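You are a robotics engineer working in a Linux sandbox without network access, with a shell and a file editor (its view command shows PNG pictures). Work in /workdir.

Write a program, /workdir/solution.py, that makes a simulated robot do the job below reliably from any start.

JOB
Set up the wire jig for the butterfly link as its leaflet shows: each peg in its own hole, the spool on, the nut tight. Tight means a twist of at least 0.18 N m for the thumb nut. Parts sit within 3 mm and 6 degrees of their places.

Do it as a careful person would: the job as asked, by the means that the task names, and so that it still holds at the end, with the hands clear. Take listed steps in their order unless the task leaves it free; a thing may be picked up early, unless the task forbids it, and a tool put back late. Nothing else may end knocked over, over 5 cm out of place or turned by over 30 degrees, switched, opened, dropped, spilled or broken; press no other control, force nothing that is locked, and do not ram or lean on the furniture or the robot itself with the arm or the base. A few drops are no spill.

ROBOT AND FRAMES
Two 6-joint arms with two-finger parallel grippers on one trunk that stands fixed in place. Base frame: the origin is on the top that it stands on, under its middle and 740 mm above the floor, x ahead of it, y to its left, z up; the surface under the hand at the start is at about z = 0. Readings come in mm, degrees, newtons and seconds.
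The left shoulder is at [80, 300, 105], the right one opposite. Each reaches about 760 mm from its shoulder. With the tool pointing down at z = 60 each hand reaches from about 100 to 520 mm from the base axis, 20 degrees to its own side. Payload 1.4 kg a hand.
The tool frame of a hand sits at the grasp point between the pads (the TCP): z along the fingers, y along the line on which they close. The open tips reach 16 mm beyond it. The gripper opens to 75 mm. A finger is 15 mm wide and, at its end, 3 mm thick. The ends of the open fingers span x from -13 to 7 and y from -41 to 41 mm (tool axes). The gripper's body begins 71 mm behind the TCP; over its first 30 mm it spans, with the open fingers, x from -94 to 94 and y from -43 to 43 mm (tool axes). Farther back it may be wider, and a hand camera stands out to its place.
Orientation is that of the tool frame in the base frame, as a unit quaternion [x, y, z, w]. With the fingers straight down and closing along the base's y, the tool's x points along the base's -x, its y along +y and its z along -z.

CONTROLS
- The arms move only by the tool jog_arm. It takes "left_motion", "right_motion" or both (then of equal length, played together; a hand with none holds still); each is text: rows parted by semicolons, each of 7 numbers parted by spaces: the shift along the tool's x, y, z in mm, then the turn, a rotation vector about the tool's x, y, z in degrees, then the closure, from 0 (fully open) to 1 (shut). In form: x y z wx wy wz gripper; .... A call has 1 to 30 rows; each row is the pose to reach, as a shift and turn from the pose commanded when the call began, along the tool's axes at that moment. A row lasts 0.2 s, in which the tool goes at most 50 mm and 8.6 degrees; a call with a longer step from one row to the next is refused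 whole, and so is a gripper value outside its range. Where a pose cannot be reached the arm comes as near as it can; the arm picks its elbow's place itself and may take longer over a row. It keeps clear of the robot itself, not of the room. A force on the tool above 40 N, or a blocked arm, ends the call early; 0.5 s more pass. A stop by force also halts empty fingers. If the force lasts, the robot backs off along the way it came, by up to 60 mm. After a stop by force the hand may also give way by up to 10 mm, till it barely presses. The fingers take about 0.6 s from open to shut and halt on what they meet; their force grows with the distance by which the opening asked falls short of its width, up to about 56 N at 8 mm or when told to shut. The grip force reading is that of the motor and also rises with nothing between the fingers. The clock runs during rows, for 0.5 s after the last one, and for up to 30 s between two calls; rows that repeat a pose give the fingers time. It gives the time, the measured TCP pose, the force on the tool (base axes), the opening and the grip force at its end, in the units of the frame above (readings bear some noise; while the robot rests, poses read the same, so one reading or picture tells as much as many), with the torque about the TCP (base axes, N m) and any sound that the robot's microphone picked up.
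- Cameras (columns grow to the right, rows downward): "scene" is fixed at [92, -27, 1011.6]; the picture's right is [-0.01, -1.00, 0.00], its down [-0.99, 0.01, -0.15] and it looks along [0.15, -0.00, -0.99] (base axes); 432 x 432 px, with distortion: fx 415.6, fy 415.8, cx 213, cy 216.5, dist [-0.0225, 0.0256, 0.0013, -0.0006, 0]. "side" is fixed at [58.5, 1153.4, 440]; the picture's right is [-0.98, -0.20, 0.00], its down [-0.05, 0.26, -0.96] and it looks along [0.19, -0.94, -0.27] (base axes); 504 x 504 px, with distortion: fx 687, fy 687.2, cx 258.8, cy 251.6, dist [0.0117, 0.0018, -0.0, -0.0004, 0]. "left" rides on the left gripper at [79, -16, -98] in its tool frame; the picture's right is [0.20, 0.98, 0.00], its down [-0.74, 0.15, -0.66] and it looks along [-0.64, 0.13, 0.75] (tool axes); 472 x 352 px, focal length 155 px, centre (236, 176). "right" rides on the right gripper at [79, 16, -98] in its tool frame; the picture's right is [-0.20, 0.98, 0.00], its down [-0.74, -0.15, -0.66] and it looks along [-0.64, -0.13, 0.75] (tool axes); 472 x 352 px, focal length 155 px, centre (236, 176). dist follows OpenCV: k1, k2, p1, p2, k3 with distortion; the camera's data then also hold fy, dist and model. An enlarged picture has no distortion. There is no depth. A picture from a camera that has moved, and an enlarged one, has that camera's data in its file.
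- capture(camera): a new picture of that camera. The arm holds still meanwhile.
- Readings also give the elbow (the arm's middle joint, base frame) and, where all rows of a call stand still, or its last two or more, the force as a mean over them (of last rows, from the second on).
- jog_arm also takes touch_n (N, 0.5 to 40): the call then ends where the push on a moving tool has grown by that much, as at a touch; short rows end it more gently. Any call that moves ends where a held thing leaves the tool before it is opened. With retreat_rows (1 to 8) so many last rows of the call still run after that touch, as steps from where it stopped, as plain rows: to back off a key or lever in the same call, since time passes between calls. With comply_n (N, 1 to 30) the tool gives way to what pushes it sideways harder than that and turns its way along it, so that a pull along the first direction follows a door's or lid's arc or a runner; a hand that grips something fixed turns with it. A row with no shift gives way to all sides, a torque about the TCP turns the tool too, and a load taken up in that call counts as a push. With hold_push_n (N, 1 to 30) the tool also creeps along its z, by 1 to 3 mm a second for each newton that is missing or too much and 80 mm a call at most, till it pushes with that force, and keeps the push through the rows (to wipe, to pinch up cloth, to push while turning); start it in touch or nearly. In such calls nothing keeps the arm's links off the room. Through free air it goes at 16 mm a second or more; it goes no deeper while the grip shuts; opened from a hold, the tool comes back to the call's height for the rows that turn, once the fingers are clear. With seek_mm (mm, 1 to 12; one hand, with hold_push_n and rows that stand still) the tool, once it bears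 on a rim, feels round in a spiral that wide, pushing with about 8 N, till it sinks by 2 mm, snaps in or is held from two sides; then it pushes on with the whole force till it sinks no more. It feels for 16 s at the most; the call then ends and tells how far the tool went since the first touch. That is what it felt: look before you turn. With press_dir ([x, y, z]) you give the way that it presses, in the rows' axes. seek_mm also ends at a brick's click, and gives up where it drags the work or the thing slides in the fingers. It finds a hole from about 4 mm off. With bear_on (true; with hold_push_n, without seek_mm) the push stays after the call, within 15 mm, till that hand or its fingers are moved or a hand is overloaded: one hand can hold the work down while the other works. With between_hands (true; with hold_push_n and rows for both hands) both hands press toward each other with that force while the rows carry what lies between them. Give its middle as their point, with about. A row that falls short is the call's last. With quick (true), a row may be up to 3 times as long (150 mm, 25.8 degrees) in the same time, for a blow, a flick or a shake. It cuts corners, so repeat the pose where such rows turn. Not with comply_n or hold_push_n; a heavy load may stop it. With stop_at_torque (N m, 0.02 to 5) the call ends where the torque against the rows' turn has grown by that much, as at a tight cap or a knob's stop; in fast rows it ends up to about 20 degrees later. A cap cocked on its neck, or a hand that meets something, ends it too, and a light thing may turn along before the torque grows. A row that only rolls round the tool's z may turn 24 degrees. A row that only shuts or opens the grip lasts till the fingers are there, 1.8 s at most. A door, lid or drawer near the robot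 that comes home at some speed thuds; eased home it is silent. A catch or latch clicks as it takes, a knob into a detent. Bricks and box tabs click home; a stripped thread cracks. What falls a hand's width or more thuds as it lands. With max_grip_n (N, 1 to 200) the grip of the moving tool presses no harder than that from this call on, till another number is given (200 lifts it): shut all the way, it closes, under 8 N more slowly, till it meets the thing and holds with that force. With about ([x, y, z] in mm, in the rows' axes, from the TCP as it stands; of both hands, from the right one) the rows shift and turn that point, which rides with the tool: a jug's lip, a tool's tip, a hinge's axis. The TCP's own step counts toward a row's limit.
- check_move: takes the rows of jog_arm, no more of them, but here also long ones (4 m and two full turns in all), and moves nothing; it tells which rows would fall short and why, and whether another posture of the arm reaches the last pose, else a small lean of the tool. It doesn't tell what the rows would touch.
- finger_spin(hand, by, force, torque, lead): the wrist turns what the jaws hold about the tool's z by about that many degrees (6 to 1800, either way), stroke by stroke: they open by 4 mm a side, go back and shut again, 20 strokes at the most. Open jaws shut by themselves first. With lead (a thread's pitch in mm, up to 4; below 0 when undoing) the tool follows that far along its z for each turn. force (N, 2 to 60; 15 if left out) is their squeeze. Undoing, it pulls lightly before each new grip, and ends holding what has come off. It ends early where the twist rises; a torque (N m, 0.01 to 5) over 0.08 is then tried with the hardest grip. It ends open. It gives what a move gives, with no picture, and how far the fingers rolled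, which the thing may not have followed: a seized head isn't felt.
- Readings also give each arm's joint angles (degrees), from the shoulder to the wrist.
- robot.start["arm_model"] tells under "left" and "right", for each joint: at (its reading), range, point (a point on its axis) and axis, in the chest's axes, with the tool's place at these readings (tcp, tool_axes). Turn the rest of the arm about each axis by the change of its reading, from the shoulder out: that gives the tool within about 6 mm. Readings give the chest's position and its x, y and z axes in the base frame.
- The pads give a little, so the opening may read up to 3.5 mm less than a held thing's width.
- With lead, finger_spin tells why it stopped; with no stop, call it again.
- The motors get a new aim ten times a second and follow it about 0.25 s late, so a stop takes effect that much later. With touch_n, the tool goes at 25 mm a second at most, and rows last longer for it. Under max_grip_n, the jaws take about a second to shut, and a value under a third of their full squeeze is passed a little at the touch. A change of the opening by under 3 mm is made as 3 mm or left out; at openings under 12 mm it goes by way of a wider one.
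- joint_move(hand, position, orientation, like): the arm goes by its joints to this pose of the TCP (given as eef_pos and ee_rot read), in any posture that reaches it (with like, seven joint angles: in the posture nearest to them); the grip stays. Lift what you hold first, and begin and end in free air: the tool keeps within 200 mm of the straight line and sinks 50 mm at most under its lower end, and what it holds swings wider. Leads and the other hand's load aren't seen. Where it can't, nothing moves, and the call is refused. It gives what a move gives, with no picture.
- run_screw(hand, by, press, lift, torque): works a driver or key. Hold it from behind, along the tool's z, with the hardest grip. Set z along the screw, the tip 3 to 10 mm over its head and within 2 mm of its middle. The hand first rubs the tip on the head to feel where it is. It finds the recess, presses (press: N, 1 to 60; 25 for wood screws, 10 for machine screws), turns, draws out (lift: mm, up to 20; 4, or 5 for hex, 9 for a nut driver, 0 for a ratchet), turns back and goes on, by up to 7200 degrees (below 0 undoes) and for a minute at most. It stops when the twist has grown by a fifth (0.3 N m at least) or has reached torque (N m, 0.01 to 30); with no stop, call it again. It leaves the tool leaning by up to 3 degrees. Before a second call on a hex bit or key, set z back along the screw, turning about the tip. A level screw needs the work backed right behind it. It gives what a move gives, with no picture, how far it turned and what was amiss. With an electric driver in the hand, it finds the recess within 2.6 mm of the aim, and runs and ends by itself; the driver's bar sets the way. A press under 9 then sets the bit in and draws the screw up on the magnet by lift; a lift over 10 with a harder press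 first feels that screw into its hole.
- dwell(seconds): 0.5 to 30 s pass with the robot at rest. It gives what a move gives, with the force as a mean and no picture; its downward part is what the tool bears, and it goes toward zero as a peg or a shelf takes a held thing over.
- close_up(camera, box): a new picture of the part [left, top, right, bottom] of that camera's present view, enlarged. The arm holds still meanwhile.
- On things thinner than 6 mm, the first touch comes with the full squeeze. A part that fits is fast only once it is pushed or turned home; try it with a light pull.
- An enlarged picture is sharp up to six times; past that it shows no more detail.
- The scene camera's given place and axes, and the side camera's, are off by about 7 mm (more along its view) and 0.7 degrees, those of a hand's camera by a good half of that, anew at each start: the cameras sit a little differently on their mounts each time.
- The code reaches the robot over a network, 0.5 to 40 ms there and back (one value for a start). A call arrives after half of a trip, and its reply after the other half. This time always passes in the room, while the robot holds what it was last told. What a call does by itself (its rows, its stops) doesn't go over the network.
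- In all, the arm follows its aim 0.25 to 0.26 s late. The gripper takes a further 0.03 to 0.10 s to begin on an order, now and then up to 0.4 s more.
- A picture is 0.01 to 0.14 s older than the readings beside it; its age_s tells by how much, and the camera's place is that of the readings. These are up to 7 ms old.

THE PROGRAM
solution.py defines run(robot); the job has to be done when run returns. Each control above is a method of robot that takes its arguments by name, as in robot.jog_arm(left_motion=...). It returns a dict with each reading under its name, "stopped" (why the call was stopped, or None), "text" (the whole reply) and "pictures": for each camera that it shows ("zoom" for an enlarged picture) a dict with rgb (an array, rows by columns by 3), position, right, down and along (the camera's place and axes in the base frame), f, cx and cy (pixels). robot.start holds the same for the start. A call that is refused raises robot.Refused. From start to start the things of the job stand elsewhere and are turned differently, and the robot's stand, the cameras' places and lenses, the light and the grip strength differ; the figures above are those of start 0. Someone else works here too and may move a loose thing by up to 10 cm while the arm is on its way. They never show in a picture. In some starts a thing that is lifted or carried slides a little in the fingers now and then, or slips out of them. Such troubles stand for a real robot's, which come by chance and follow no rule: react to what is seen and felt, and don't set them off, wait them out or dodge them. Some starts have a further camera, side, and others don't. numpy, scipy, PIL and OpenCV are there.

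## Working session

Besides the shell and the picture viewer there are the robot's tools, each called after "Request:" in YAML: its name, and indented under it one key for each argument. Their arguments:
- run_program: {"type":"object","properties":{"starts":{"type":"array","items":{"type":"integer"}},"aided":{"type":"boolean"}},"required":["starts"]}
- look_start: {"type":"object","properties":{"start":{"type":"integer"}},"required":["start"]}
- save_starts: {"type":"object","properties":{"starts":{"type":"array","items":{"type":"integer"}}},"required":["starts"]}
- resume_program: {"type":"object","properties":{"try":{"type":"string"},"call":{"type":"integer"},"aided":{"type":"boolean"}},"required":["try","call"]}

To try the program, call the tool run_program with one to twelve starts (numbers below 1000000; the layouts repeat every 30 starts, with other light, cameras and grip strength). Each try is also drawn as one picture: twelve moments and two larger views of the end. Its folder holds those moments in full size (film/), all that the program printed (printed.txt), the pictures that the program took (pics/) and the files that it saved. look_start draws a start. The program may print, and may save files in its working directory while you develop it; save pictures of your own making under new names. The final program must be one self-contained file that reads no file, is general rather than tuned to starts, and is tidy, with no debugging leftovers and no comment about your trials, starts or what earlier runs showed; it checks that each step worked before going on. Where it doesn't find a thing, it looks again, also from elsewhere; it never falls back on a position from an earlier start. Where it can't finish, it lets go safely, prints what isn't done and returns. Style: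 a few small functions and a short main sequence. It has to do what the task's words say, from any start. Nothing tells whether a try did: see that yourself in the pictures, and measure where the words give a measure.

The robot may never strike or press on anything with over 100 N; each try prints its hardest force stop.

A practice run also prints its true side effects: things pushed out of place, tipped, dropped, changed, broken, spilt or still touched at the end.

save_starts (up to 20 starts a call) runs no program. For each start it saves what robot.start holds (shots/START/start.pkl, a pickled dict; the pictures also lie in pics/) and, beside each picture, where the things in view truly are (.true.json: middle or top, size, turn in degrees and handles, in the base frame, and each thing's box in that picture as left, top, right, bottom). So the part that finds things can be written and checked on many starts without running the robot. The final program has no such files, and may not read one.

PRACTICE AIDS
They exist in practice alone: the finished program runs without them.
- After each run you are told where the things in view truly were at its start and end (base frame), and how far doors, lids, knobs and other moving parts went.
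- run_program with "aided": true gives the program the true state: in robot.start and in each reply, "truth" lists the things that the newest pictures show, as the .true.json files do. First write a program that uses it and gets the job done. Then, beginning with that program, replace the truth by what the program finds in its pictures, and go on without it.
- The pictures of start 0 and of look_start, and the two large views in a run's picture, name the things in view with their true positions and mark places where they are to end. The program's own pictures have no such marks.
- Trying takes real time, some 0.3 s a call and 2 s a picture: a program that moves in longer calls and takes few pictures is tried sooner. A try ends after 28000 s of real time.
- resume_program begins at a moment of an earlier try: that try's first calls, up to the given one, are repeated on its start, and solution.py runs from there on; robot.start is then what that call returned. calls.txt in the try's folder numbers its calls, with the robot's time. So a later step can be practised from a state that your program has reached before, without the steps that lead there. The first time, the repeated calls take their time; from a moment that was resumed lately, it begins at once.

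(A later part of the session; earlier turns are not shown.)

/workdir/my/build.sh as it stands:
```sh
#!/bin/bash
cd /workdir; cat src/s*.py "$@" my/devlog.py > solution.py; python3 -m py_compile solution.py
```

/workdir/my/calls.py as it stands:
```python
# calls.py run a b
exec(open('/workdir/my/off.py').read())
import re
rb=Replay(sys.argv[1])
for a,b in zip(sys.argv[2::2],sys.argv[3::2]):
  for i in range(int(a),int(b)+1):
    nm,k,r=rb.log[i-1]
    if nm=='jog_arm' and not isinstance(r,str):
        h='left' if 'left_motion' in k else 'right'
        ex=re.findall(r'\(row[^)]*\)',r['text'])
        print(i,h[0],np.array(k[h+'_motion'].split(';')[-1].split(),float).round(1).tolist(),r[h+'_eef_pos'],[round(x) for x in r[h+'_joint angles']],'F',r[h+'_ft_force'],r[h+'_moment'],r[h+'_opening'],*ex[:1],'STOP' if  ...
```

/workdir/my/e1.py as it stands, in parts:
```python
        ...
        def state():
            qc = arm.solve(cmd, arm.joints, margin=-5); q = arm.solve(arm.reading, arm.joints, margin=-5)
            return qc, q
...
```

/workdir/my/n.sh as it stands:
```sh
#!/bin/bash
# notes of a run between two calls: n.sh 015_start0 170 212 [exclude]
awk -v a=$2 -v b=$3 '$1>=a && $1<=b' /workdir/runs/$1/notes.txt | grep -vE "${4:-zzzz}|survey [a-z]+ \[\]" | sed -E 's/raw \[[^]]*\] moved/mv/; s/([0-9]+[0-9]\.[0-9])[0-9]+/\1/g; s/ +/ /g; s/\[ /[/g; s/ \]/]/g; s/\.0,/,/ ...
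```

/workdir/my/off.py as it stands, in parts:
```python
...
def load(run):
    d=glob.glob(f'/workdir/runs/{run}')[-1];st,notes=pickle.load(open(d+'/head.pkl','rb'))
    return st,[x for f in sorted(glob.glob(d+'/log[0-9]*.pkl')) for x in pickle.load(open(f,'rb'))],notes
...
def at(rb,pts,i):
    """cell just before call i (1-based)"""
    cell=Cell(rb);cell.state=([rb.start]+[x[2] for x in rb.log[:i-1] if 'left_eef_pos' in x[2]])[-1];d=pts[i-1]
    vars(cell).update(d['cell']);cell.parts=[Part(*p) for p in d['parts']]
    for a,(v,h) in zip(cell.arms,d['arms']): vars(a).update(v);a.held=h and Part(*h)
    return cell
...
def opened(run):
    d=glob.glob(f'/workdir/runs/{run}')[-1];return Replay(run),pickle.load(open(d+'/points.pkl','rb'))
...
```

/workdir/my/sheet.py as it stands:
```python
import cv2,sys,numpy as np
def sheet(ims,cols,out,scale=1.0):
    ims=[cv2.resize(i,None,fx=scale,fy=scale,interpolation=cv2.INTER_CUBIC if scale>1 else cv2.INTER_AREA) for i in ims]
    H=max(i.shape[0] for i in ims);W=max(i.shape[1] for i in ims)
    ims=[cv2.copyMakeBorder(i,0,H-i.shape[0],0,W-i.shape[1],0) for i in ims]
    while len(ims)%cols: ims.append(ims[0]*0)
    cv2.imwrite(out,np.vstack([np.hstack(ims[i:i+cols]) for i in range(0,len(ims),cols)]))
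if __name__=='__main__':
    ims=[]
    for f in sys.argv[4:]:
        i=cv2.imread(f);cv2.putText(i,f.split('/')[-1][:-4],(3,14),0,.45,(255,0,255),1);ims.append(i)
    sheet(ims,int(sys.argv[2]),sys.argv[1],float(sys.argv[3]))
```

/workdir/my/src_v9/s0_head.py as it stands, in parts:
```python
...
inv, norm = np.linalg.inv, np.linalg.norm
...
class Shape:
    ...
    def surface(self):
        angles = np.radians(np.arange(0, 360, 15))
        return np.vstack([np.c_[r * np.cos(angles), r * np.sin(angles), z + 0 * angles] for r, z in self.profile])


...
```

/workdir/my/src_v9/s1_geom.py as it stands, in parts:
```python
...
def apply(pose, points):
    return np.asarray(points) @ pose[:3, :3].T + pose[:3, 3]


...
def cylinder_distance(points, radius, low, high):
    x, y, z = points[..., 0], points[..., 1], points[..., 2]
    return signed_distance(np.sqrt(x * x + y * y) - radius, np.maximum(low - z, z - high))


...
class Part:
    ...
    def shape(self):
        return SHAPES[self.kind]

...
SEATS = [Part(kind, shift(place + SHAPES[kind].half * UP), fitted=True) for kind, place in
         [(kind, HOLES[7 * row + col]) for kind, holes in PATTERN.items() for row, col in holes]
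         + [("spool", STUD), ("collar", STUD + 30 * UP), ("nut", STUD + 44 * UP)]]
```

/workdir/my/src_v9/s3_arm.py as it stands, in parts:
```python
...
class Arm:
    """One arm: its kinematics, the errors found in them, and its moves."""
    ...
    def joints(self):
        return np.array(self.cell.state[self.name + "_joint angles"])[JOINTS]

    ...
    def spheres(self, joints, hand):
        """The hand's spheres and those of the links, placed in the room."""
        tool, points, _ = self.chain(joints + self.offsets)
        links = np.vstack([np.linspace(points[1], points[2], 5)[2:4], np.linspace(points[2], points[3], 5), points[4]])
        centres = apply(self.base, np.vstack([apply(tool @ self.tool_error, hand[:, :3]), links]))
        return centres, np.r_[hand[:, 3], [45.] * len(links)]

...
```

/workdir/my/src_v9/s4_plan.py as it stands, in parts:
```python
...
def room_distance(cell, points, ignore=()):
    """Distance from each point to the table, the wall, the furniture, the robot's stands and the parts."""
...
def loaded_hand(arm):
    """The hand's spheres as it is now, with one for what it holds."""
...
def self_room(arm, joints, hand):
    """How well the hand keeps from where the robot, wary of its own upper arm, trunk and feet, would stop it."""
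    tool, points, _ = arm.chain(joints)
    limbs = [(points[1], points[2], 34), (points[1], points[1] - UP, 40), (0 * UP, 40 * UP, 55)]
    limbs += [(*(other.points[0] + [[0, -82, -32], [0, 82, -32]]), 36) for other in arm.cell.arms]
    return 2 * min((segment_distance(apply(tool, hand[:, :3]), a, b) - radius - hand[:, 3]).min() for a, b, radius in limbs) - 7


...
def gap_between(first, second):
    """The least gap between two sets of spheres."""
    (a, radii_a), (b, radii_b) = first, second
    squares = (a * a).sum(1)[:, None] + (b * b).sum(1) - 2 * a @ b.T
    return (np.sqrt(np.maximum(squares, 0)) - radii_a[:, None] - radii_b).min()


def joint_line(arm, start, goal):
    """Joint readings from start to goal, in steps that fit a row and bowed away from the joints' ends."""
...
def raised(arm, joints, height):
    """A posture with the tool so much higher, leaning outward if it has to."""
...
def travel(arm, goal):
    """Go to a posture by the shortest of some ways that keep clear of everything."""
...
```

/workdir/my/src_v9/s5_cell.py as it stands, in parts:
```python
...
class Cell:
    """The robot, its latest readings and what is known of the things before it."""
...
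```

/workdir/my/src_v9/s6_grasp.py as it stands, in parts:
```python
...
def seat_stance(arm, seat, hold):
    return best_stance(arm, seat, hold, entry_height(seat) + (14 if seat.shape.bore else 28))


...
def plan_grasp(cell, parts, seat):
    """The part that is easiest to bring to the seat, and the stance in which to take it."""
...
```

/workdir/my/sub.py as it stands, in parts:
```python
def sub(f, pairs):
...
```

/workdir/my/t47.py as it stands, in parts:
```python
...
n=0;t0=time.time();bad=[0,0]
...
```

```bash
cd /workdir && python3 my/calls.py 032_start63 553 558 | cut -c1-260; my/n.sh 032_start63 535 640 "down|jig|still|survey" | cut -c1-190 | head -32; cat > my/t63.py <<'E'
exec(open('/workdir/my/off.py').read())
rb,pts=opened('032_start63')
def probe(arm,goal):
    start,hand,other=arm.joints,loaded_hand(arm),arm.cell.other(arm);os_=other.spheres(other.joints,loaded_hand(other))
    print('start',start,'goal',goal,'other',other.joints)
    def parts(j):
        c,r=arm.spheres(j,hand);return round((room_distance(arm.cell,c)-r).min()),round((cylinder_distance(apply(inv(arm.cell.base),c),45,0,300)-r).min()),round(self_room(arm,j,hand)),round(gap_between((c,r),os_))
    print(parts(start),parts(goal))
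    def ways():
        yield [start, goal]
        for height in (30, 60, 100):
            first, last = raised(arm, start, height), raised(arm, goal, height)
            yield [start, first, last, goal]
            yield [start, first, np.r_[(first[0] + last[0]) / 2, -15, 100, 65, 90, (first[5] + last[5]) / 2], last, goal]
            yield [start, first, *[np.r_[joints[0], arm.parked[1:5], joints[5]] for joints in (first, last)], last, goal]
    for stops in ways():
        path=[j for a,b in zip(stops,stops[1:]) for j in joint_line(arm,a,b)];P=np.array([parts(j) for j in path]);print(len(path),P.min(0),P.argmin(0))
c=at(rb,pts,775);a=c.arms[0];st=seat_stance(a,SEATS[9],a.held);print(st.cost);probe(a,st.ready)
c=at(rb,pts,862);probe(c.arms[1],np.array([82.78,18.85,97.64,42.09,110.37,71.69]))
E
python3 my/t63.py
```

```text
553 r [0.8, 0.1, 1.1, 0.0, 0.0, 0.0, 0.6] [427.6, -291.2, 45.8] [0, 31, 0, 82, 65, 89, 3] F [1.2, 0.1, 0.8] [-0.02, -0.01, 0.02] 33.1 
555 r [1.1, 0.3, 0.8, 0.0, 0.0, 0.0, 0.6] [426.3, -290.7, 44.1] [1, 31, 0, 83, 64, 89, 3] F [1.3, -0.8, 0.4] [-0.02, 0.05, -0.01] 33.1 
556 r [0.0, 0.0, 0.0, 0.0, 0.0, 0.0, 1.0] [425.5, -290.6, 44.2] [1, 31, 0, 83, 65, 89, 3] F [-1.1, 0.5, -0.4] [-0.04, -0.01, 0.02] 19.0 STOP
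557 r [-0.0, -0.0, -30.0, 0.0, 0.0, 0.0, 1.0] [425.2, -291.1, 73.3] [0, 30, 0, 78, 70, 89, 3] F [1.5, 0.1, -0.2] [-0.01, 0.0, -0.02] 0.0 STOP
558 r [0.0, 0.0, 0.0, 0.0, 0.0, 0.0, 0.9] [424.5, -291.0, 72.2] [0, 30, 0, 78, 70, 89, 3] F [-0.3, 0.5, -0.5] [-0.02, 0.02, -0.01] 6.0 
537 held [-0.18 -0.12 12.0] mv [0.01 -0.01 -0.02] axis [-0 -0 -1.] turned 0.12 score 1.08 open 18.7
537 gap [-0.19 0.21 -0.06] [-1.8 1.47 8.3]
541 SEATED red [-0.01 0.1 0.37] 0.89 1.62
541 plan red [238.7 77.3 34.] 0 right cost 2.50 0.64 hold [0.5 0 12.] [-0 -0 -1.] open 32.8 [1.52 29.7 75.5 73.5 88.9 3.63]
546 sight red [243.7 77.5 34.] raw 31.7 moved [5.01 0.2 0.] tilt 0.13 turned 0.07 score 1.53
549 sight red [239.6 77.2 34.2] raw 35.0 moved [0.85 -0.07 0.22] tilt 0.21 turned 0.09 score 1.64
554 sight red [239.3 76.8 33.8] raw 33.9 moved [-0.25 -0.38 -0.34] tilt 0.23 turned 0.04 score 1.63
555 closing [0.22 -0.03 -0.48] [-0 0 -1.]
556 TROUBLE stopped in row 1 (right hand): the force on the tool passed its limit at 40 N (the readings are from after the stop); the commanded pose is now the measured o
557 TROUBLE stopped in row 5 (right hand): the held thing left the tool; the commanded pose is now the measured one
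590 SEATED red [0.06 -0.28 16.1] 0.52 -0.19
590 plan red [238.6 77.2 45.] 0 right cost 2.11 0.25 hold [0.5 -0 12.] [-0.17 0 -0.98] open 32.8 [3.04 19.1 87.2 64.6 82.3 -39.5]
594 sight red [246.0 78.1 34.] raw 32.8 moved [7.37 0.9 -11.] tilt 0.12 turned 0.12 score 1.54
594 plan red [238.6 77.2 34.] 0 right cost 2.70 0.83 hold [0.5 -0 12.] [-0 -0 -1.] open 32.8 [6.06 27.2 79.3 72.0 88.9 -36.9]
597 sight red [244.3 76.7 34.] raw 32.8 moved [5.7 -0.54 0.] tilt 0.25 turned 0.13 score 1.66
601 sight red [239.9 77.7 34.0] raw 34.1 moved [1.3 0.52 0.07] tilt 0.27 turned 0.03 score 1.65
604 sight red [239.5 77.6 34.0] raw 33.5 moved [-0.43 -0.18 -0.02] tilt 0.16 turned 0.12 score 1.58
605 closing [-0.56 -0.1 -0.19] [0 0 -1.]
607 held [-0.56 -0.15 11.7] mv [-0.5 -0.15 -0.05] axis [-0 -0 -1.] turned 0.26 score 1.05 open 18.7
609 TROUBLE stopped in row 3 (right hand): the held thing left the tool; the commanded pose is now the measured one
9.412608109701981
start [ 62.8   6.1 112.8  59.9  97.7  79.6] goal [35.19 15.87 95.13 68.41 66.77 96.09] other [-54.7 -35.3 108.3  80.3  90.4   1.1]
(13, 9, 118, 173) (3, 189, 379, 257)
8 [  0  31 164 164] [6 0 0 1]
10 [  3   4 163 158] [9 0 0 2]
15 [  3   4 163 155] [14  0  0  3]
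22 [  3 -12 163 163] [21  3  0  2]
14 [  3   0 164 155] [13  1  0  3]
20 [  3   0 164 155] [19  1  0  3]
26 [  3 -12 164 159] [25  3  0  2]
17 [  3  -4 157 147] [16  3  0  5]
20 [  3  -4 157 151] [19  3  0  4]
27 [  3 -10 157 154] [26  5  0  2]
start [ 56.4  31.6  68.1  79.5  87.9 -15.5] goal [ 82.78  18.85  97.64  42.09 110.37  71.69] other [-55.  -35.1 107.7  79.5  90.3  -0.7]
(20, 132, 207, 226) (31, 12, 109, 72)
11 [ 3 10 89 72] [ 1  7  8 10]
14 [ 27  -1 109  72] [ 0 10 13 13]
16 [ 27 -35 109  72] [ 0 11 15 15]
31 [ 17 -55  87  72] [25 25 10 30]
15 [ 31  -9 109  72] [14 10 14 14]
17 [ 31 -40 109  72] [16 12 16 16]
32 [ 20 -60  87  72] [26 26 10 31]
20 [ 31 -22 109  72] [19 13 19 18]
21 [ 31 -47 109  72] [20 14 20 19]
36 [ 27 -50  87  72] [12 29 12 34]
```

```bash
cd /workdir && python3 - <<'E'
exec(open('my/sub.py').read())
sub('s4_plan.py',[('''            yield [start, first, last, goal]
''','''            yield from ([start, *stops, goal] for stops in ([first, last], [first], [last]))
''')])
E
cat > my/t64.py <<'E'
exec(open('/workdir/my/off.py').read())
rb,pts=opened('032_start63')
Arm.follow=lambda s,p:print('ok',len(p))
c=at(rb,pts,775);a=c.arms[0];st=seat_stance(a,SEATS[9],a.held)
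for a,g in((a,st.ready),(at(rb,pts,862).arms[1],np.array([82.78,18.85,97.64,42.09,110.37,71.69]))):
    try: travel(a,g)
    except Trouble as e: print(e)
cells={}
for d in sorted(glob.glob('/workdir/runs/0[23][0-9]_start*')):
    run=os.path.basename(d)
    if int(run[:3])<22 or not os.path.exists(d+'/points.pkl'): continue
    st,notes=pickle.load(open(d+'/head.pkl','rb'))
    j=[j for j,n in notes if n.startswith('plan')]
    if not j or j[0]<50 or 'arm_model' not in st: continue
    cells[int(run.split('start')[1])%30]=(run,j[0])
out={}
for s,(run,j) in cells.items():
    rb,pts=opened(run);c=at(rb,pts,j+1);out[s]=({k:v for k,v in rb.start.items()},c.state if 'pictures' not in c.state else {k:v for k,v in c.state.items() if k!='pictures'},pts[j])
pickle.dump(out,open('/workdir/my/cells.pkl','wb'));print(sorted(out))
E
python3 my/t64.py
```

```text
ok 9
no clear way for the right arm
[0, 1, 2, 3, 4, 5, 6, 7, 8, 9, 12, 13, 14, 16, 17, 20, 21, 22, 23, 24, 25, 26, 27, 28, 29]
```

```bash
cd /workdir && cat > my/t65.py <<'E'
exec(open('/workdir/my/off.py').read())
import types
def note(*a): pass
C=pickle.load(open('/workdir/my/cells.pkl','rb'))
def mk(s):
    st,state,d=C[s];cell=Cell(types.SimpleNamespace(start=st));cell.state=state
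    vars(cell).update(d['cell']);cell.parts=[Part(*p) for p in d['parts']]
    for a,(v,h) in zip(cell.arms,d['arms']): vars(a).update(v)
    return cell
if __name__=='__main__':
  cases=[];n=0
  for s in C:
    c=mk(s)
    for t in C:
        for p in mk(t).parts:
            n+=1;c.parts=[]
            b=apply(inv(c.base),p.centre);near=min([norm((p.centre-a.foot)[:2]) for a in c.arms]+[norm(b[:2])])
            far=min(norm((p.centre-a.foot)[:2]) for a in c.arms)
            if (near<105 or far>500 or b[0]<40) and room_distance(c,apply(p.pose,p.shape.surface())).min()>-3: cases.append((s,t,p,near,b))
  print(n,len(cases),'own',[(s,p.kind,round(near),b[:2].round().tolist()) for s,t,p,near,b in cases if s==t])
  pickle.dump([(s,t,p.kind,p.pose,near,b) for s,t,p,near,b in cases],open('/workdir/my/cases.pkl','wb'))
  print(np.histogram([c[3] for c in cases],[0,60,70,80,90,105,1000]))
E
python3 my/t65.py
```

```text
6850 185 own [(4, 'red', 501, [510.0, -86.0]), (4, 'collar', 93, [141.0, 244.0]), (5, 'nut', 88, [-4.0, 88.0]), (16, 'nut', 80, [130.0, 234.0]), (20, 'red', 496, [496.0, -25.0]), (27, 'yellow', 481, [480.0, -10.0]), (6, 'yellow', 466, [466.0, -7.0])]
(array([ 2,  3, 21, 30, 57, 72]), array([   0,   60,   70,   80,   90,  105, 1000]))
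```

```bash
cd /workdir && cat > my/t66.py <<'E'
exec(open('/workdir/my/t65.py').read().replace("__name__=='__main__'","0"))
cases=pickle.load(open('/workdir/my/cases.pkl','rb'));k=int(sys.argv[1])
last=[]
def note(*a): last[:]=a
for i,(s,t,kind,pose,near,b) in enumerate(cases):
    if i%2!=k: continue
    c=mk(s);n=[x.kind for x in SEATS].index(kind);p=Part(kind,pose);c.parts=SEATS[:n]+[p];t0=time.time()
    try: _,st=plan_grasp(c,[p],SEATS[n]);r=f'{last[6]:.1f} {st.cost:.1f} {st.arm.name}'
    except Trouble: r='NOWAY'
    print(i,s,kind,round(p.tilt),round(near),b.round().astype(int).tolist(),r,round(time.time()-t0),flush=True)
E
export OMP_NUM_THREADS=1 OPENBLAS_NUM_THREADS=1; (python3 my/t66.py 0 > /tmp/mc0.txt 2>&1 & python3 my/t66.py 1 > /tmp/mc1.txt 2>&1; wait); cat /tmp/mc?.txt | wc -l; grep -h NOWAY /tmp/mc?.txt
```

```text
Still running in the background as job /tmp/bash_jobs.1000/153c328a8e09 (pid 11187).
```

```bash
cat /tmp/bash_jobs.1000/153c328a8e09/stdout; cat /tmp/mc?.txt | awk '$9+0>37' | wc -l;  cat /tmp/mc?.txt | awk '$9+0>37' | head -20
```

```text
185
34 4 collar 0 90 [70, 212, 4] NOWAY 39
106 23 nut 0 53 [105, 322, 10] NOWAY 36
14
14 4 nut 0 88 [4, 88, 10] 37.7 4.7 right 41
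44 5 collar 32 83 [82, 11, 12] 46.6 13.6 left 46
120 23 nut 0 66 [124, 285, 10] 52.7 19.7 left 49
132 24 blue 90 71 [121, -282, 7] 64.7 31.7 right 42
156 29 nut 0 53 [114, 277, 10] 91.6 58.6 left 32
7 4 collar 43 76 [74, 19, 13] 54.7 30.5 left 42
13 4 collar 32 71 [68, 20, 12] 75.9 42.9 left 47
17 4 collar 21 83 [106, 228, 10] 55.6 22.6 left 48
25 4 yellow 0 71 [51, 51, 28] 39.0 6.0 right 43
35 4 nut 0 74 [12, 73, 10] 46.9 13.9 right 40
73 16 nut 0 101 [74, 200, 10] 38.0 5.0 left 49
75 16 nut 60 87 [98, 214, 13] 39.6 6.6 left 52
109 23 nut 0 69 [128, 302, 10] 53.4 20.4 left 41
125 24 blue 90 70 [115, -266, 7] 66.4 33.4 left 40
```

```bash
cd /workdir && my/build.sh
```

```text
(no output)
```

Request:
run_program:
  starts: [70,71,72,73,74,75,106,137,78,79]

```text
start 70: the program ran to its end; ended at 1264 s after 894 calls; force stops 0; side effects: none; picture: runs/033_start70/film.png
truly, at the start (base frame, mm): small blue peg middle [164.0, -169.0, 15.0], turned 57.0 degrees; small blue peg middle [181.0, -223.0, 15.0], turned -67.0 degrees; small blue peg middle [428.0, -206.0, 25.0], turned 178.0 degrees; small blue peg middle [170.0, -66.0, 15.0], turned -60.0 degrees; medium red peg middle [389.0, -134.0, 25.0], turned -128.0 degrees; medium red peg middle [376.0, -342.0, 10.0], turned -1.0 degrees; large yellow peg middle [253.0, -397.0, 15.0], turned 107.0 degrees; large yellow peg middle [391.0, 28.0, 25.0], turned -1.0 degrees; copper wire spool middle [424.0, -70.0, 25.0], turned 105.0 degrees; brake collar middle [272.0, 81.0, 15.0], turned -88.0 degrees; thumb nut middle [176.0, 167.0, 17.0], turned 112.0 degrees; green project board middle [321.0, -61.0, 13.0], turned -88.0 degrees; short brown ring cone middle [623.0, 267.0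, 28.0], turned -88.0 degrees; short beige ring cone middle [619.0, 377.0, 28.0], turned -88.0 degrees; tall brown ring cone middle [651.0, 313.0, 40.0], turned -88.0 degrees; wire jig middle [271.0, -55.0, 46.0], turned -88.0 degrees
truly, at the end (base frame, mm): small blue peg middle [272.0, -87.0, 32.0], turned 70.0 degrees; small blue peg middle [253.0, -33.0, 32.0], turned 5.0 degrees; small blue peg middle [256.0, -141.0, 32.0], turned -91.0 degrees; small blue peg middle [308.0, -86.0, 32.0], turned -75.0 degrees; medium red peg middle [236.0, -69.0, 32.0], turned -69.0 degrees; medium red peg middle [237.0, -105.0, 32.0], turned -158.0 degrees; large yellow peg middle [291.0, -122.0, 32.0], turned 132.0 degrees; large yellow peg middle [290.0, -50.0, 32.0], turned -17.0 degrees; copper wire spool middle [270.0, 18.0, 43.0], turned 119.0 degrees; brake collar middle [270.0, 18.0, 62.0], turned -63.0 degrees; thumb nut middle [270.0, 19.0, 74.0], turned 24.0 degrees; teal t-shirt middle [339.0, -602.0, 36.0], its own corners (two of the hem, then the upper outer ends) [[347.0, -681.0, 5.0], [336.0, -609.0, 5.0], [435.0, -549.0, 5.0], [264.0, -660.0, 5.0]], the middle of its top edge [359.0, -518.0, 9.0], 20% lying open; white basket middle [348.0, -605.0, 43.0], turned 2.0 degrees; green project board middle [321.0, -61.0, 13.0], turned -88.0 degrees; wire jig middle [272.0, -54.0, 46.0], turned -89.0 degrees
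yellow: the yellow is not where it was

start 71: the program ran to its end; ended at 1065 s after 776 calls; force stops 0; side effects: none; picture: runs/033_start71/film.png
truly, at the start (base frame, mm): small blue peg middle [243.0, -138.0, 29.0], turned -91.0 degrees; small blue peg middle [280.0, -291.0, 15.0], turned 7.0 degrees; small blue peg middle [433.0, -125.0, 25.0], turned -173.0 degrees; small blue peg middle [164.0, -133.0, 15.0], turned 111.0 degrees; medium red peg middle [436.0, 84.0, 25.0], turned -12.0 degrees; medium red peg middle [389.0, -245.0, 25.0], turned -168.0 degrees; large yellow peg middle [150.0, -227.0, 15.0], turned -102.0 degrees; large yellow peg middle [402.0, -78.0, 25.0], turned 25.0 degrees; copper wire spool middle [384.0, 201.0, 25.0], turned -154.0 degrees; brake collar middle [294.0, 242.0, 15.0], turned 157.0 degrees; thumb nut middle [219.0, 214.0, 17.0], turned 126.0 degrees; short brown ring cone middle [633.0, 325.0, 28.0], turned -91.0 degrees; short white ring cone middle [626.0, -365.0, 28.0], turned -91.0 degrees; teal t-shirt middle [305.0, -529.0, 36.0], its own corners (two of the hem, then the upper outer ends) [[309.0, -608.0, 5.0], [301.0, -536.0, 5.0], [404.0, -480.0, 5.0], [227.0, -583.0, 5.0]], the middle of its top edge [329.0, -445.0, 9.0], 20% lying open; white basket middle [314.0, -532.0, 43.0], turned -1.0 degrees; tall white ring cone middle [656.0, -320.0, 40.0], turned -91.0 degrees
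truly, at the end (base frame, mm): small blue peg middle [246.0, -65.0, 32.0], turned -93.0 degrees; small blue peg middle [265.0, -12.0, 32.0], turned 64.0 degrees; small blue peg middle [247.0, 43.0, 32.0], turned -158.0 degrees; small blue peg middle [301.0, -12.0, 32.0], turned -158.0 degrees; medium red peg middle [229.0, -29.0, 32.0], turned -72.0 degrees; medium red peg middle [229.0, 7.0, 32.0], turned -48.0 degrees; large yellow peg middle [283.0, 24.0, 32.0], turned 63.0 degrees; large yellow peg middle [282.0, -48.0, 32.0], turned -54.0 degrees; copper wire spool middle [266.0, 94.0, 43.0], turned -144.0 degrees; brake collar middle [267.0, 93.0, 62.0], turned 148.0 degrees; thumb nut middle [266.0, 94.0, 74.0], turned 152.0 degrees; teal t-shirt middle [305.0, -529.0, 36.0], its own corners (two of the hem, then the upper outer ends) [[309.0, -608.0, 5.0], [301.0, -536.0, 5.0], [404.0, -480.0, 5.0], [227.0, -583.0, 5.0]], the middle of its top edge [329.0, -445.0, 9.0], 20% lying open; white basket middle [314.0, -532.0, 43.0], turned -1.0 degrees
yellow: the yellow is not where it was

start 72: the program ran to its end; ended at 975 s after 723 calls; force stops 0; side effects: none; picture: runs/033_start72/film.png
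truly, at the start (base frame, mm): small blue peg middle [204.0, -150.0, 15.0], turned -37.0 degrees; small blue peg middle [349.0, -276.0, 15.0], turned -21.0 degrees; small blue peg middle [401.0, 28.0, 25.0], turned 46.0 degrees; small blue peg middle [200.0, -55.0, 15.0], turned -64.0 degrees; medium red peg middle [469.0, 57.0, 25.0], turned 91.0 degrees; medium red peg middle [504.0, -193.0, 25.0], turned 62.0 degrees; large yellow peg middle [274.0, -274.0, 25.0], turned -139.0 degrees; large yellow peg middle [417.0, -79.0, 25.0], turned -59.0 degrees; copper wire spool middle [298.0, 210.0, 25.0], turned 7.0 degrees; brake collar middle [170.0, 60.0, 9.0], turned 158.0 degrees; thumb nut middle [140.0, 197.0, 9.0], turned -136.0 degrees; short brown ring cone middle [571.0, 390.0, 28.0], turned -76.0 degrees; teal t-shirt middle [467.0, -519.0, 36.0], its own corners (two of the hem, then the upper outer ends) [[490.0, -595.0, 5.0], [465.0, -526.0, 5.0], [551.0, -447.0, 5.0], [405.0, -591.0, 5.0]], the middle of its top edge [469.0, -432.0, 9.0], 20% lying open; tall brown ring cone middle [589.0, 441.0, 40.0], turned -76.0 degrees; white basket middle [477.0, -520.0, 43.0], turned 14.0 degrees; wire jig leaflet middle [588.0, 109.0, 133.0], turned -77.0 degrees
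truly, at the end (base frame, mm): small blue peg middle [299.0, -28.0, 32.0], turned 40.0 degrees; small blue peg middle [294.0, -85.0, 32.0], turned 115.0 degrees; small blue peg middle [268.0, 20.0, 32.0], turned -60.0 degrees; small blue peg middle [334.0, -20.0, 32.0], turned 41.0 degrees; medium red peg middle [268.0, -54.0, 32.0], turned -30.0 degrees; medium red peg middle [259.0, -19.0, 32.0], turned 152.0 degrees; large yellow peg middle [307.0, 11.0, 32.0], turned -110.0 degrees; large yellow peg middle [324.0, -59.0, 32.0], turned -60.0 degrees; copper wire spool middle [273.0, 74.0, 43.0], turned 39.0 degrees; brake collar middle [273.0, 74.0, 62.0], turned -171.0 degrees; thumb nut middle [274.0, 74.0, 74.0], turned 130.0 degrees; teal t-shirt middle [467.0, -519.0, 36.0], its own corners (two of the hem, then the upper outer ends) [[490.0, -595.0, 5.0], [465.0, -526.0, 5.0], [551.0, -447.0, 5.0], [405.0, -591.0, 5.0]], the middle of its top edge [469.0, -432.0, 9.0], 20% lying open; white basket middle [477.0, -520.0, 43.0], turned 14.0 degrees

start 73: the program ran to its end; ended at 1390 s after 1005 calls; force stops 0; side effects: none; picture: runs/033_start73/film.png
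truly, at the start (base frame, mm): small blue peg middle [320.0, -246.0, 15.0], turned -76.0 degrees; small blue peg middle [275.0, -76.0, 18.0], turned -32.0 degrees; small blue peg middle [401.0, 87.0, 25.0], turned -60.0 degrees; small blue peg middle [234.0, -63.0, 25.0], turned 123.0 degrees; medium red peg middle [381.0, -14.0, 25.0], turned 76.0 degrees; medium red peg middle [394.0, -227.0, 10.0], turned -8.0 degrees; large yellow peg middle [282.0, -257.0, 15.0], turned -28.0 degrees; large yellow peg middle [472.0, 181.0, 25.0], turned -48.0 degrees; copper wire spool middle [348.0, 218.0, 25.0], turned 176.0 degrees; brake collar middle [335.0, 323.0, 9.0], turned 177.0 degrees; thumb nut middle [195.0, 211.0, 17.0], turned -33.0 degrees; teal t-shirt middle [407.0, -490.0, 36.0], its own corners (two of the hem, then the upper outer ends) [[421.0, -568.0, 5.0], [405.0, -497.0, 5.0], [500.0, -430.0, 5.0], [337.0, -553.0, 5.0]], the middle of its top edge [421.0, -404.0, 9.0], 20% lying open; white basket middle [417.0, -492.0, 43.0], turned 6.0 degrees; short brown ring cone middle [629.0, 397.0, 28.0], turned -84.0 degrees; wire jig middle [300.0, 51.0, 46.0], turned -84.0 degrees; wire jig leaflet middle [619.0, 79.0, 133.0], turned -84.0 degrees
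truly, at the end (base frame, mm): small blue peg middle [304.0, 19.0, 32.0], turned 14.0 degrees; small blue peg middle [292.0, -36.0, 32.0], turned 29.0 degrees; small blue peg middle [281.0, 71.0, 32.0], turned -151.0 degrees; small blue peg middle [340.0, 23.0, 32.0], turned 32.0 degrees; medium red peg middle [267.0, 33.0, 32.0], turned -55.0 degrees; medium red peg middle [271.0, -3.0, 32.0], turned 127.0 degrees; large yellow peg middle [318.0, 57.0, 32.0], turned 32.0 degrees; large yellow peg middle [326.0, -15.0, 32.0], turned -33.0 degrees; copper wire spool middle [292.0, 124.0, 43.0], turned -176.0 degrees; brake collar middle [292.0, 123.0, 62.0], turned 98.0 degrees; thumb nut middle [293.0, 124.0, 74.0], turned 55.0 degrees; teal t-shirt middle [407.0, -490.0, 36.0], its own corners (two of the hem, then the upper outer ends) [[421.0, -568.0, 5.0], [405.0, -497.0, 5.0], [500.0, -430.0, 5.0], [337.0, -553.0, 5.0]], the middle of its top edge [421.0, -404.0, 9.0], 20% lying open; white basket middle [417.0, -492.0, 43.0], turned 6.0 degrees; wire jig middle [301.0, 52.0, 46.0], turned -84.0 degrees
blue: the blue is not where it was

start 74: the program ran to its end; ended at 1044 s after 777 calls; force stops 0; side effects: none; picture: runs/033_start74/film.png
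truly, at the start (base frame, mm): small blue peg middle [194.0, -121.0, 25.0], turned 0.0 degrees; small blue peg middle [151.0, 15.0, 15.0], turned 180.0 degrees; small blue peg middle [429.0, -132.0, 25.0], turned 131.0 degrees; small blue peg middle [179.0, 64.0, 15.0], turned -39.0 degrees; medium red peg middle [444.0, -89.0, 25.0], turned 148.0 degrees; medium red peg middle [430.0, -187.0, 15.0], turned 167.0 degrees; large yellow peg middle [199.0, -173.0, 15.0], turned -174.0 degrees; large yellow peg middle [444.0, -15.0, 25.0], turned 96.0 degrees; copper wire spool middle [441.0, 278.0, 25.0], turned 56.0 degrees; brake collar middle [311.0, 282.0, 15.0], turned 92.0 degrees; thumb nut middle [196.0, 354.0, 11.0], turned 87.0 degrees; teal t-shirt middle [293.0, -453.0, 36.0], its own corners (two of the hem, then the upper outer ends) [[293.0, -532.0, 5.0], [289.0, -459.0, 5.0], [394.0, -409.0, 5.0], [213.0, -503.0, 5.0]], the middle of its top edge [321.0, -370.0, 9.0], 20% lying open; white basket middle [302.0, -456.0, 43.0], turned -3.0 degrees; short white ring cone middle [621.0, -304.0, 28.0], turned -93.0 degrees; wire jig middle [278.0, 99.0, 46.0], turned -93.0 degrees; short grey ring cone middle [615.0, -413.0, 28.0], turned -93.0 degrees
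truly, at the end (base frame, mm): small blue peg middle [261.0, 121.0, 32.0], turned 27.0 degrees; small blue peg middle [276.0, 66.0, 32.0], turned -162.0 degrees; small blue peg middle [255.0, 13.0, 32.0], turned 160.0 degrees; small blue peg middle [312.0, 64.0, 32.0], turned -11.0 degrees; medium red peg middle [241.0, 86.0, 32.0], turned 178.0 degrees; medium red peg middle [239.0, 50.0, 32.0], turned -133.0 degrees; large yellow peg middle [292.0, 29.0, 32.0], turned 88.0 degrees; large yellow peg middle [296.0, 101.0, 32.0], turned 125.0 degrees; copper wire spool middle [281.0, 171.0, 43.0], turned -5.0 degrees; brake collar middle [281.0, 170.0, 62.0], turned 111.0 degrees; thumb nut middle [282.0, 171.0, 74.0], turned -167.0 degrees; teal t-shirt middle [293.0, -453.0, 36.0], its own corners (two of the hem, then the upper outer ends) [[293.0, -532.0, 5.0], [289.0, -459.0, 5.0], [394.0, -409.0, 5.0], [213.0, -503.0, 5.0]], the middle of its top edge [321.0, -370.0, 9.0], 20% lying open; white basket middle [302.0, -456.0, 43.0], turned -3.0 degrees; wire jig middle [278.0, 99.0, 46.0], turned -93.0 degrees

start 75: the program ran to its end; ended at 998 s after 753 calls; force stops 0; side effects: none; picture: runs/033_start75/film.png
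truly, at the start (base frame, mm): small blue peg middle [179.0, -59.0, 15.0], turned 4.0 degrees; small blue peg middle [231.0, -83.0, 25.0], turned 61.0 degrees; small blue peg middle [469.0, -55.0, 25.0], turned 39.0 degrees; small blue peg middle [240.0, -45.0, 25.0], turned -154.0 degrees; medium red peg middle [457.0, 248.0, 25.0], turned 116.0 degrees; medium red peg middle [425.0, -130.0, 25.0], turned 42.0 degrees; large yellow peg middle [202.0, -141.0, 15.0], turned 63.0 degrees; large yellow peg middle [458.0, 168.0, 25.0], turned 40.0 degrees; copper wire spool middle [540.0, 281.0, 25.0], turned 106.0 degrees; brake collar middle [461.0, 349.0, 15.0], turned 137.0 degrees; thumb nut middle [320.0, 328.0, 17.0], turned -176.0 degrees; teal t-shirt middle [286.0, -420.0, 36.0], its own corners (two of the hem, then the upper outer ends) [[277.0, -499.0, 5.0], [281.0, -427.0, 5.0], [391.0, -389.0, 5.0], [201.0, -461.0, 5.0]], the middle of its top edge [323.0, -342.0, 9.0], 20% lying open; white basket middle [295.0, -425.0, 43.0], turned -10.0 degrees; wire jig middle [335.0, 129.0, 46.0], turned -100.0 degrees; short white ring cone middle [629.0, -311.0, 28.0], turned -100.0 degrees; green project board middle [383.0, 113.0, 13.0], turned -100.0 degrees
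truly, at the end (base frame, mm): small blue peg middle [330.0, 97.0, 32.0], turned 43.0 degrees; small blue peg middle [365.0, 91.0, 32.0], turned 91.0 degrees; small blue peg middle [303.0, 47.0, 32.0], turned 54.0 degrees; small blue peg middle [321.0, 153.0, 32.0], turned 175.0 degrees; medium red peg middle [297.0, 121.0, 32.0], turned -93.0 degrees; medium red peg middle [291.0, 85.0, 32.0], turned 133.0 degrees; large yellow peg middle [341.0, 59.0, 32.0], turned 109.0 degrees; large yellow peg middle [354.0, 130.0, 32.0], turned 25.0 degrees; copper wire spool middle [348.0, 200.0, 43.0], turned 91.0 degrees; brake collar middle [347.0, 200.0, 62.0], turned 166.0 degrees; thumb nut middle [348.0, 201.0, 74.0], turned 167.0 degrees; teal t-shirt middle [286.0, -420.0, 36.0], its own corners (two of the hem, then the upper outer ends) [[277.0, -499.0, 5.0], [281.0, -427.0, 5.0], [391.0, -389.0, 5.0], [201.0, -461.0, 5.0]], the middle of its top edge [323.0, -342.0, 9.0], 20% lying open; white basket middle [295.0, -425.0, 43.0], turned -10.0 degrees; wire jig middle [335.0, 129.0, 46.0], turned -100.0 degrees

start 106: the program ran to its end; ended at 1286 s after 925 calls; force stops 0; side effects: none; picture: runs/033_start106/film.png
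truly, at the start (base frame, mm): small blue peg middle [331.0, -311.0, 7.0], turned -166.0 degrees; small blue peg middle [231.0, -254.0, 17.0], turned -75.0 degrees; small blue peg middle [452.0, -169.0, 25.0], turned -6.0 degrees; small blue peg middle [156.0, -90.0, 15.0], turned 20.0 degrees; medium red peg middle [452.0, -112.0, 25.0], turned -128.0 degrees; medium red peg middle [459.0, -226.0, 25.0], turned 153.0 degrees; large yellow peg middle [308.0, -335.0, 15.0], turned -86.0 degrees; large yellow peg middle [441.0, 3.0, 25.0], turned -73.0 degrees; copper wire spool middle [332.0, 128.0, 25.0], turned 35.0 degrees; brake collar middle [138.0, 84.0, 15.0], turned -144.0 degrees; thumb nut middle [129.0, 231.0, 12.0], turned 9.0 degrees; short brown ring cone middle [534.0, 377.0, 28.0], turned -77.0 degrees; short beige ring cone middle [509.0, 484.0, 28.0], turned -77.0 degrees; teal t-shirt middle [423.0, -531.0, 36.0], its own corners (two of the hem, then the upper outer ends) [[445.0, -607.0, 5.0], [421.0, -538.0, 5.0], [507.0, -460.0, 5.0], [361.0, -602.0, 5.0]], the middle of its top edge [426.0, -444.0, 9.0], 20% lying open; white basket middle [432.0, -532.0, 43.0], turned 13.0 degrees; tall beige ring cone middle [527.0, 534.0, 40.0], turned -77.0 degrees
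truly, at the end (base frame, mm): small blue peg middle [253.0, -96.0, 32.0], turned -16.0 degrees; small blue peg middle [228.0, 9.0, 32.0], turned 107.0 degrees; small blue peg middle [293.0, -30.0, 32.0], turned 117.0 degrees; small blue peg middle [258.0, -39.0, 32.0], turned 7.0 degrees; medium red peg middle [227.0, -65.0, 32.0], turned -97.0 degrees; medium red peg middle [219.0, -30.0, 32.0], turned -32.0 degrees; large yellow peg middle [267.0, 0.0, 32.0], turned -40.0 degrees; large yellow peg middle [284.0, -70.0, 32.0], turned 129.0 degrees; copper wire spool middle [234.0, 63.0, 43.0], turned 81.0 degrees; brake collar middle [234.0, 63.0, 62.0], turned -38.0 degrees; thumb nut middle [234.0, 63.0, 74.0], turned 77.0 degrees; teal t-shirt middle [423.0, -531.0, 36.0], its own corners (two of the hem, then the upper outer ends) [[445.0, -607.0, 5.0], [421.0, -538.0, 5.0], [507.0, -460.0, 5.0], [361.0, -602.0, 5.0]], the middle of its top edge [426.0, -444.0, 9.0], 20% lying open; white basket middle [432.0, -532.0, 43.0], turned 13.0 degrees; short beige ring cone middle [509.0, 484.0, 28.0], turned -77.0 degrees; short brown ring cone middle [534.0, 377.0, 28.0], turned -77.0 degrees; tall beige ring cone middle [527.0, 534.0, 40.0], turned -77.0 degrees
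yellow: the yellow is not where it was

start 137: the program ran to its end; ended at 1441 s after 1025 calls; force stops 0; side effects: none; picture: runs/033_start137/film.png
truly, at the start (base frame, mm): small blue peg middle [211.0, -136.0, 25.0], turned 83.0 degrees; small blue peg middle [280.0, -112.0, 18.0], turned -114.0 degrees; small blue peg middle [423.0, 49.0, 25.0], turned -6.0 degrees; small blue peg middle [193.0, -64.0, 25.0], turned 152.0 degrees; medium red peg middle [329.0, -139.0, 29.0], turned -79.0 degrees; medium red peg middle [459.0, -229.0, 15.0], turned -158.0 degrees; large yellow peg middle [247.0, -283.0, 15.0], turned 24.0 degrees; large yellow peg middle [378.0, -5.0, 25.0], turned 90.0 degrees; copper wire spool middle [438.0, -90.0, 25.0], turned -38.0 degrees; brake collar middle [374.0, 280.0, 15.0], turned 81.0 degrees; thumb nut middle [177.0, 183.0, 17.0], turned 44.0 degrees; short brown ring cone middle [565.0, 385.0, 28.0], turned -79.0 degrees; teal t-shirt middle [422.0, -518.0, 36.0], its own corners (two of the hem, then the upper outer ends) [[442.0, -595.0, 5.0], [420.0, -526.0, 5.0], [508.0, -450.0, 5.0], [357.0, -587.0, 5.0]], the middle of its top edge [428.0, -431.0, 9.0], 20% lying open; tall brown ring cone middle [585.0, 435.0, 40.0], turned -79.0 degrees; white basket middle [431.0, -519.0, 43.0], turned 11.0 degrees; short beige ring cone middle [543.0, 493.0, 28.0], turned -79.0 degrees
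truly, at the end (base frame, mm): small blue peg middle [310.0, -13.0, 32.0], turned 97.0 degrees; small blue peg middle [267.0, -77.0, 32.0], turned -140.0 degrees; small blue peg middle [246.0, 29.0, 32.0], turned 73.0 degrees; small blue peg middle [275.0, -21.0, 32.0], turned 154.0 degrees; medium red peg middle [243.0, -45.0, 32.0], turned -127.0 degrees; medium red peg middle [236.0, -10.0, 32.0], turned -129.0 degrees; large yellow peg middle [299.0, -52.0, 32.0], turned 51.0 degrees; large yellow peg middle [285.0, 19.0, 32.0], turned 90.0 degrees; copper wire spool middle [254.0, 82.0, 43.0], turned -8.0 degrees; brake collar middle [254.0, 82.0, 62.0], turned 13.0 degrees; thumb nut middle [254.0, 83.0, 74.0], turned 71.0 degrees; teal t-shirt middle [422.0, -518.0, 36.0], its own corners (two of the hem, then the upper outer ends) [[442.0, -595.0, 5.0], [420.0, -526.0, 5.0], [508.0, -450.0, 5.0], [357.0, -587.0, 5.0]], the middle of its top edge [428.0, -431.0, 9.0], 20% lying open; white basket middle [431.0, -519.0, 43.0], turned 11.0 degrees; short beige ring cone middle [543.0, 493.0, 28.0], turned -79.0 degrees
blue: the blue is not where it was
red: stopped in row 4 (right hand): the held thing left the tool; the commanded pose is now the measured one

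start 78: the program ran to its end; ended at 1084 s after 802 calls; force stops 0; side effects: none; picture: runs/033_start78/film.png
truly, at the start (base frame, mm): small blue peg middle [169.0, 24.0, 25.0], turned -141.0 degrees; small blue peg middle [242.0, -214.0, 25.0], turned -119.0 degrees; small blue peg middle [446.0, 12.0, 25.0], turned 122.0 degrees; small blue peg middle [186.0, -151.0, 15.0], turned 87.0 degrees; medium red peg middle [422.0, -69.0, 25.0], turned 18.0 degrees; medium red peg middle [462.0, -203.0, 25.0], turned -34.0 degrees; large yellow peg middle [239.0, -287.0, 15.0], turned -116.0 degrees; large yellow peg middle [400.0, 72.0, 25.0], turned 67.0 degrees; copper wire spool middle [367.0, 217.0, 25.0], turned -99.0 degrees; brake collar middle [214.0, 237.0, 15.0], turned 66.0 degrees; thumb nut middle [137.0, 207.0, 17.0], turned -56.0 degrees; teal t-shirt middle [446.0, -506.0, 36.0], its own corners (two of the hem, then the upper outer ends) [[471.0, -581.0, 5.0], [444.0, -514.0, 5.0], [529.0, -433.0, 5.0], [386.0, -579.0, 5.0]], the middle of its top edge [447.0, -419.0, 9.0], 20% lying open; white basket middle [456.0, -507.0, 43.0], turned 15.0 degrees; tall brown ring cone middle [553.0, 455.0, 40.0], turned -75.0 degrees; short beige ring cone middle [508.0, 510.0, 28.0], turned -75.0 degrees; wire jig leaflet middle [562.0, 85.0, 133.0], turned -74.0 degrees
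truly, at the end (base frame, mm): small blue peg middle [305.0, -9.0, 32.0], turned -156.0 degrees; small blue peg middle [270.0, -18.0, 32.0], turned -89.0 degrees; small blue peg middle [266.0, -75.0, 32.0], turned 107.0 degrees; small blue peg middle [239.0, 30.0, 32.0], turned 63.0 degrees; medium red peg middle [240.0, -44.0, 32.0], turned 137.0 degrees; medium red peg middle [231.0, -9.0, 32.0], turned 6.0 degrees; large yellow peg middle [297.0, -48.0, 32.0], turned 23.0 degrees; large yellow peg middle [278.0, 22.0, 32.0], turned 129.0 degrees; copper wire spool middle [243.0, 83.0, 43.0], turned -27.0 degrees; brake collar middle [244.0, 84.0, 62.0], turned 65.0 degrees; thumb nut middle [243.0, 84.0, 74.0], turned -31.0 degrees; teal t-shirt middle [446.0, -506.0, 36.0], its own corners (two of the hem, then the upper outer ends) [[471.0, -581.0, 5.0], [444.0, -514.0, 5.0], [529.0, -433.0, 5.0], [386.0, -579.0, 5.0]], the middle of its top edge [447.0, -419.0, 9.0], 20% lying open; white basket middle [456.0, -507.0, 43.0], turned 15.0 degrees; short beige ring cone middle [508.0, 510.0, 28.0], turned -75.0 degrees; short brown ring cone middle [536.0, 404.0, 28.0], turned -75.0 degrees; tall beige ring cone middle [525.0, 562.0, 40.0], turned -75.0 degrees
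yellow: the yellow is not where it was

start 79: the program ran to its end; ended at 1025 s after 755 calls; force stops 0; side effects: none; picture: runs/033_start79/film.png
truly, at the start (base frame, mm): small blue peg middle [222.0, 53.0, 15.0], turned -90.0 degrees; small blue peg middle [155.0, -169.0, 15.0], turned -144.0 degrees; small blue peg middle [407.0, -245.0, 25.0], turned -136.0 degrees; small blue peg middle [198.0, -16.0, 15.0], turned -66.0 degrees; medium red peg middle [425.0, -124.0, 25.0], turned 71.0 degrees; medium red peg middle [337.0, -259.0, 29.0], turned -103.0 degrees; large yellow peg middle [150.0, -219.0, 15.0], turned 5.0 degrees; large yellow peg middle [479.0, -84.0, 25.0], turned 23.0 degrees; copper wire spool middle [446.0, 1.0, 25.0], turned 49.0 degrees; brake collar middle [299.0, 141.0, 15.0], turned -17.0 degrees; thumb nut middle [340.0, 267.0, 7.0], turned 97.0 degrees; green project board middle [360.0, -22.0, 13.0], turned -103.0 degrees; tall white ring cone middle [624.0, -419.0, 40.0], turned -103.0 degrees; wire jig leaflet middle [623.0, -81.0, 133.0], turned -103.0 degrees; teal t-shirt middle [236.0, -549.0, 36.0], its own corners (two of the hem, then the upper outer ends) [[224.0, -628.0, 5.0], [231.0, -555.0, 5.0], [343.0, -523.0, 5.0], [149.0, -586.0, 5.0]], the middle of its top edge [277.0, -473.0, 9.0], 20% lying open; white basket middle [245.0, -555.0, 43.0], turned -13.0 degrees
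truly, at the end (base frame, mm): small blue peg middle [276.0, -84.0, 32.0], turned -165.0 degrees; small blue peg middle [341.0, -44.0, 32.0], turned -129.0 degrees; small blue peg middle [306.0, -35.0, 32.0], turned -92.0 degrees; small blue peg middle [300.0, 21.0, 32.0], turned -51.0 degrees; medium red peg middle [275.0, -10.0, 32.0], turned 43.0 degrees; medium red peg middle [266.0, -45.0, 32.0], turned -11.0 degrees; large yellow peg middle [331.0, -5.0, 32.0], turned -40.0 degrees; large yellow peg middle [315.0, -75.0, 32.0], turned 38.0 degrees; copper wire spool middle [329.0, 66.0, 43.0], turned 49.0 degrees; brake collar middle [329.0, 66.0, 62.0], turned -70.0 degrees; thumb nut middle [329.0, 67.0, 74.0], turned 0.0 degrees; teal t-shirt middle [236.0, -549.0, 36.0], its own corners (two of the hem, then the upper outer ends) [[224.0, -628.0, 5.0], [231.0, -555.0, 5.0], [343.0, -523.0, 5.0], [149.0, -586.0, 5.0]], the middle of its top edge [277.0, -473.0, 9.0], 20% lying open; white basket middle [245.0, -555.0, 43.0], turned -13.0 degrees
```

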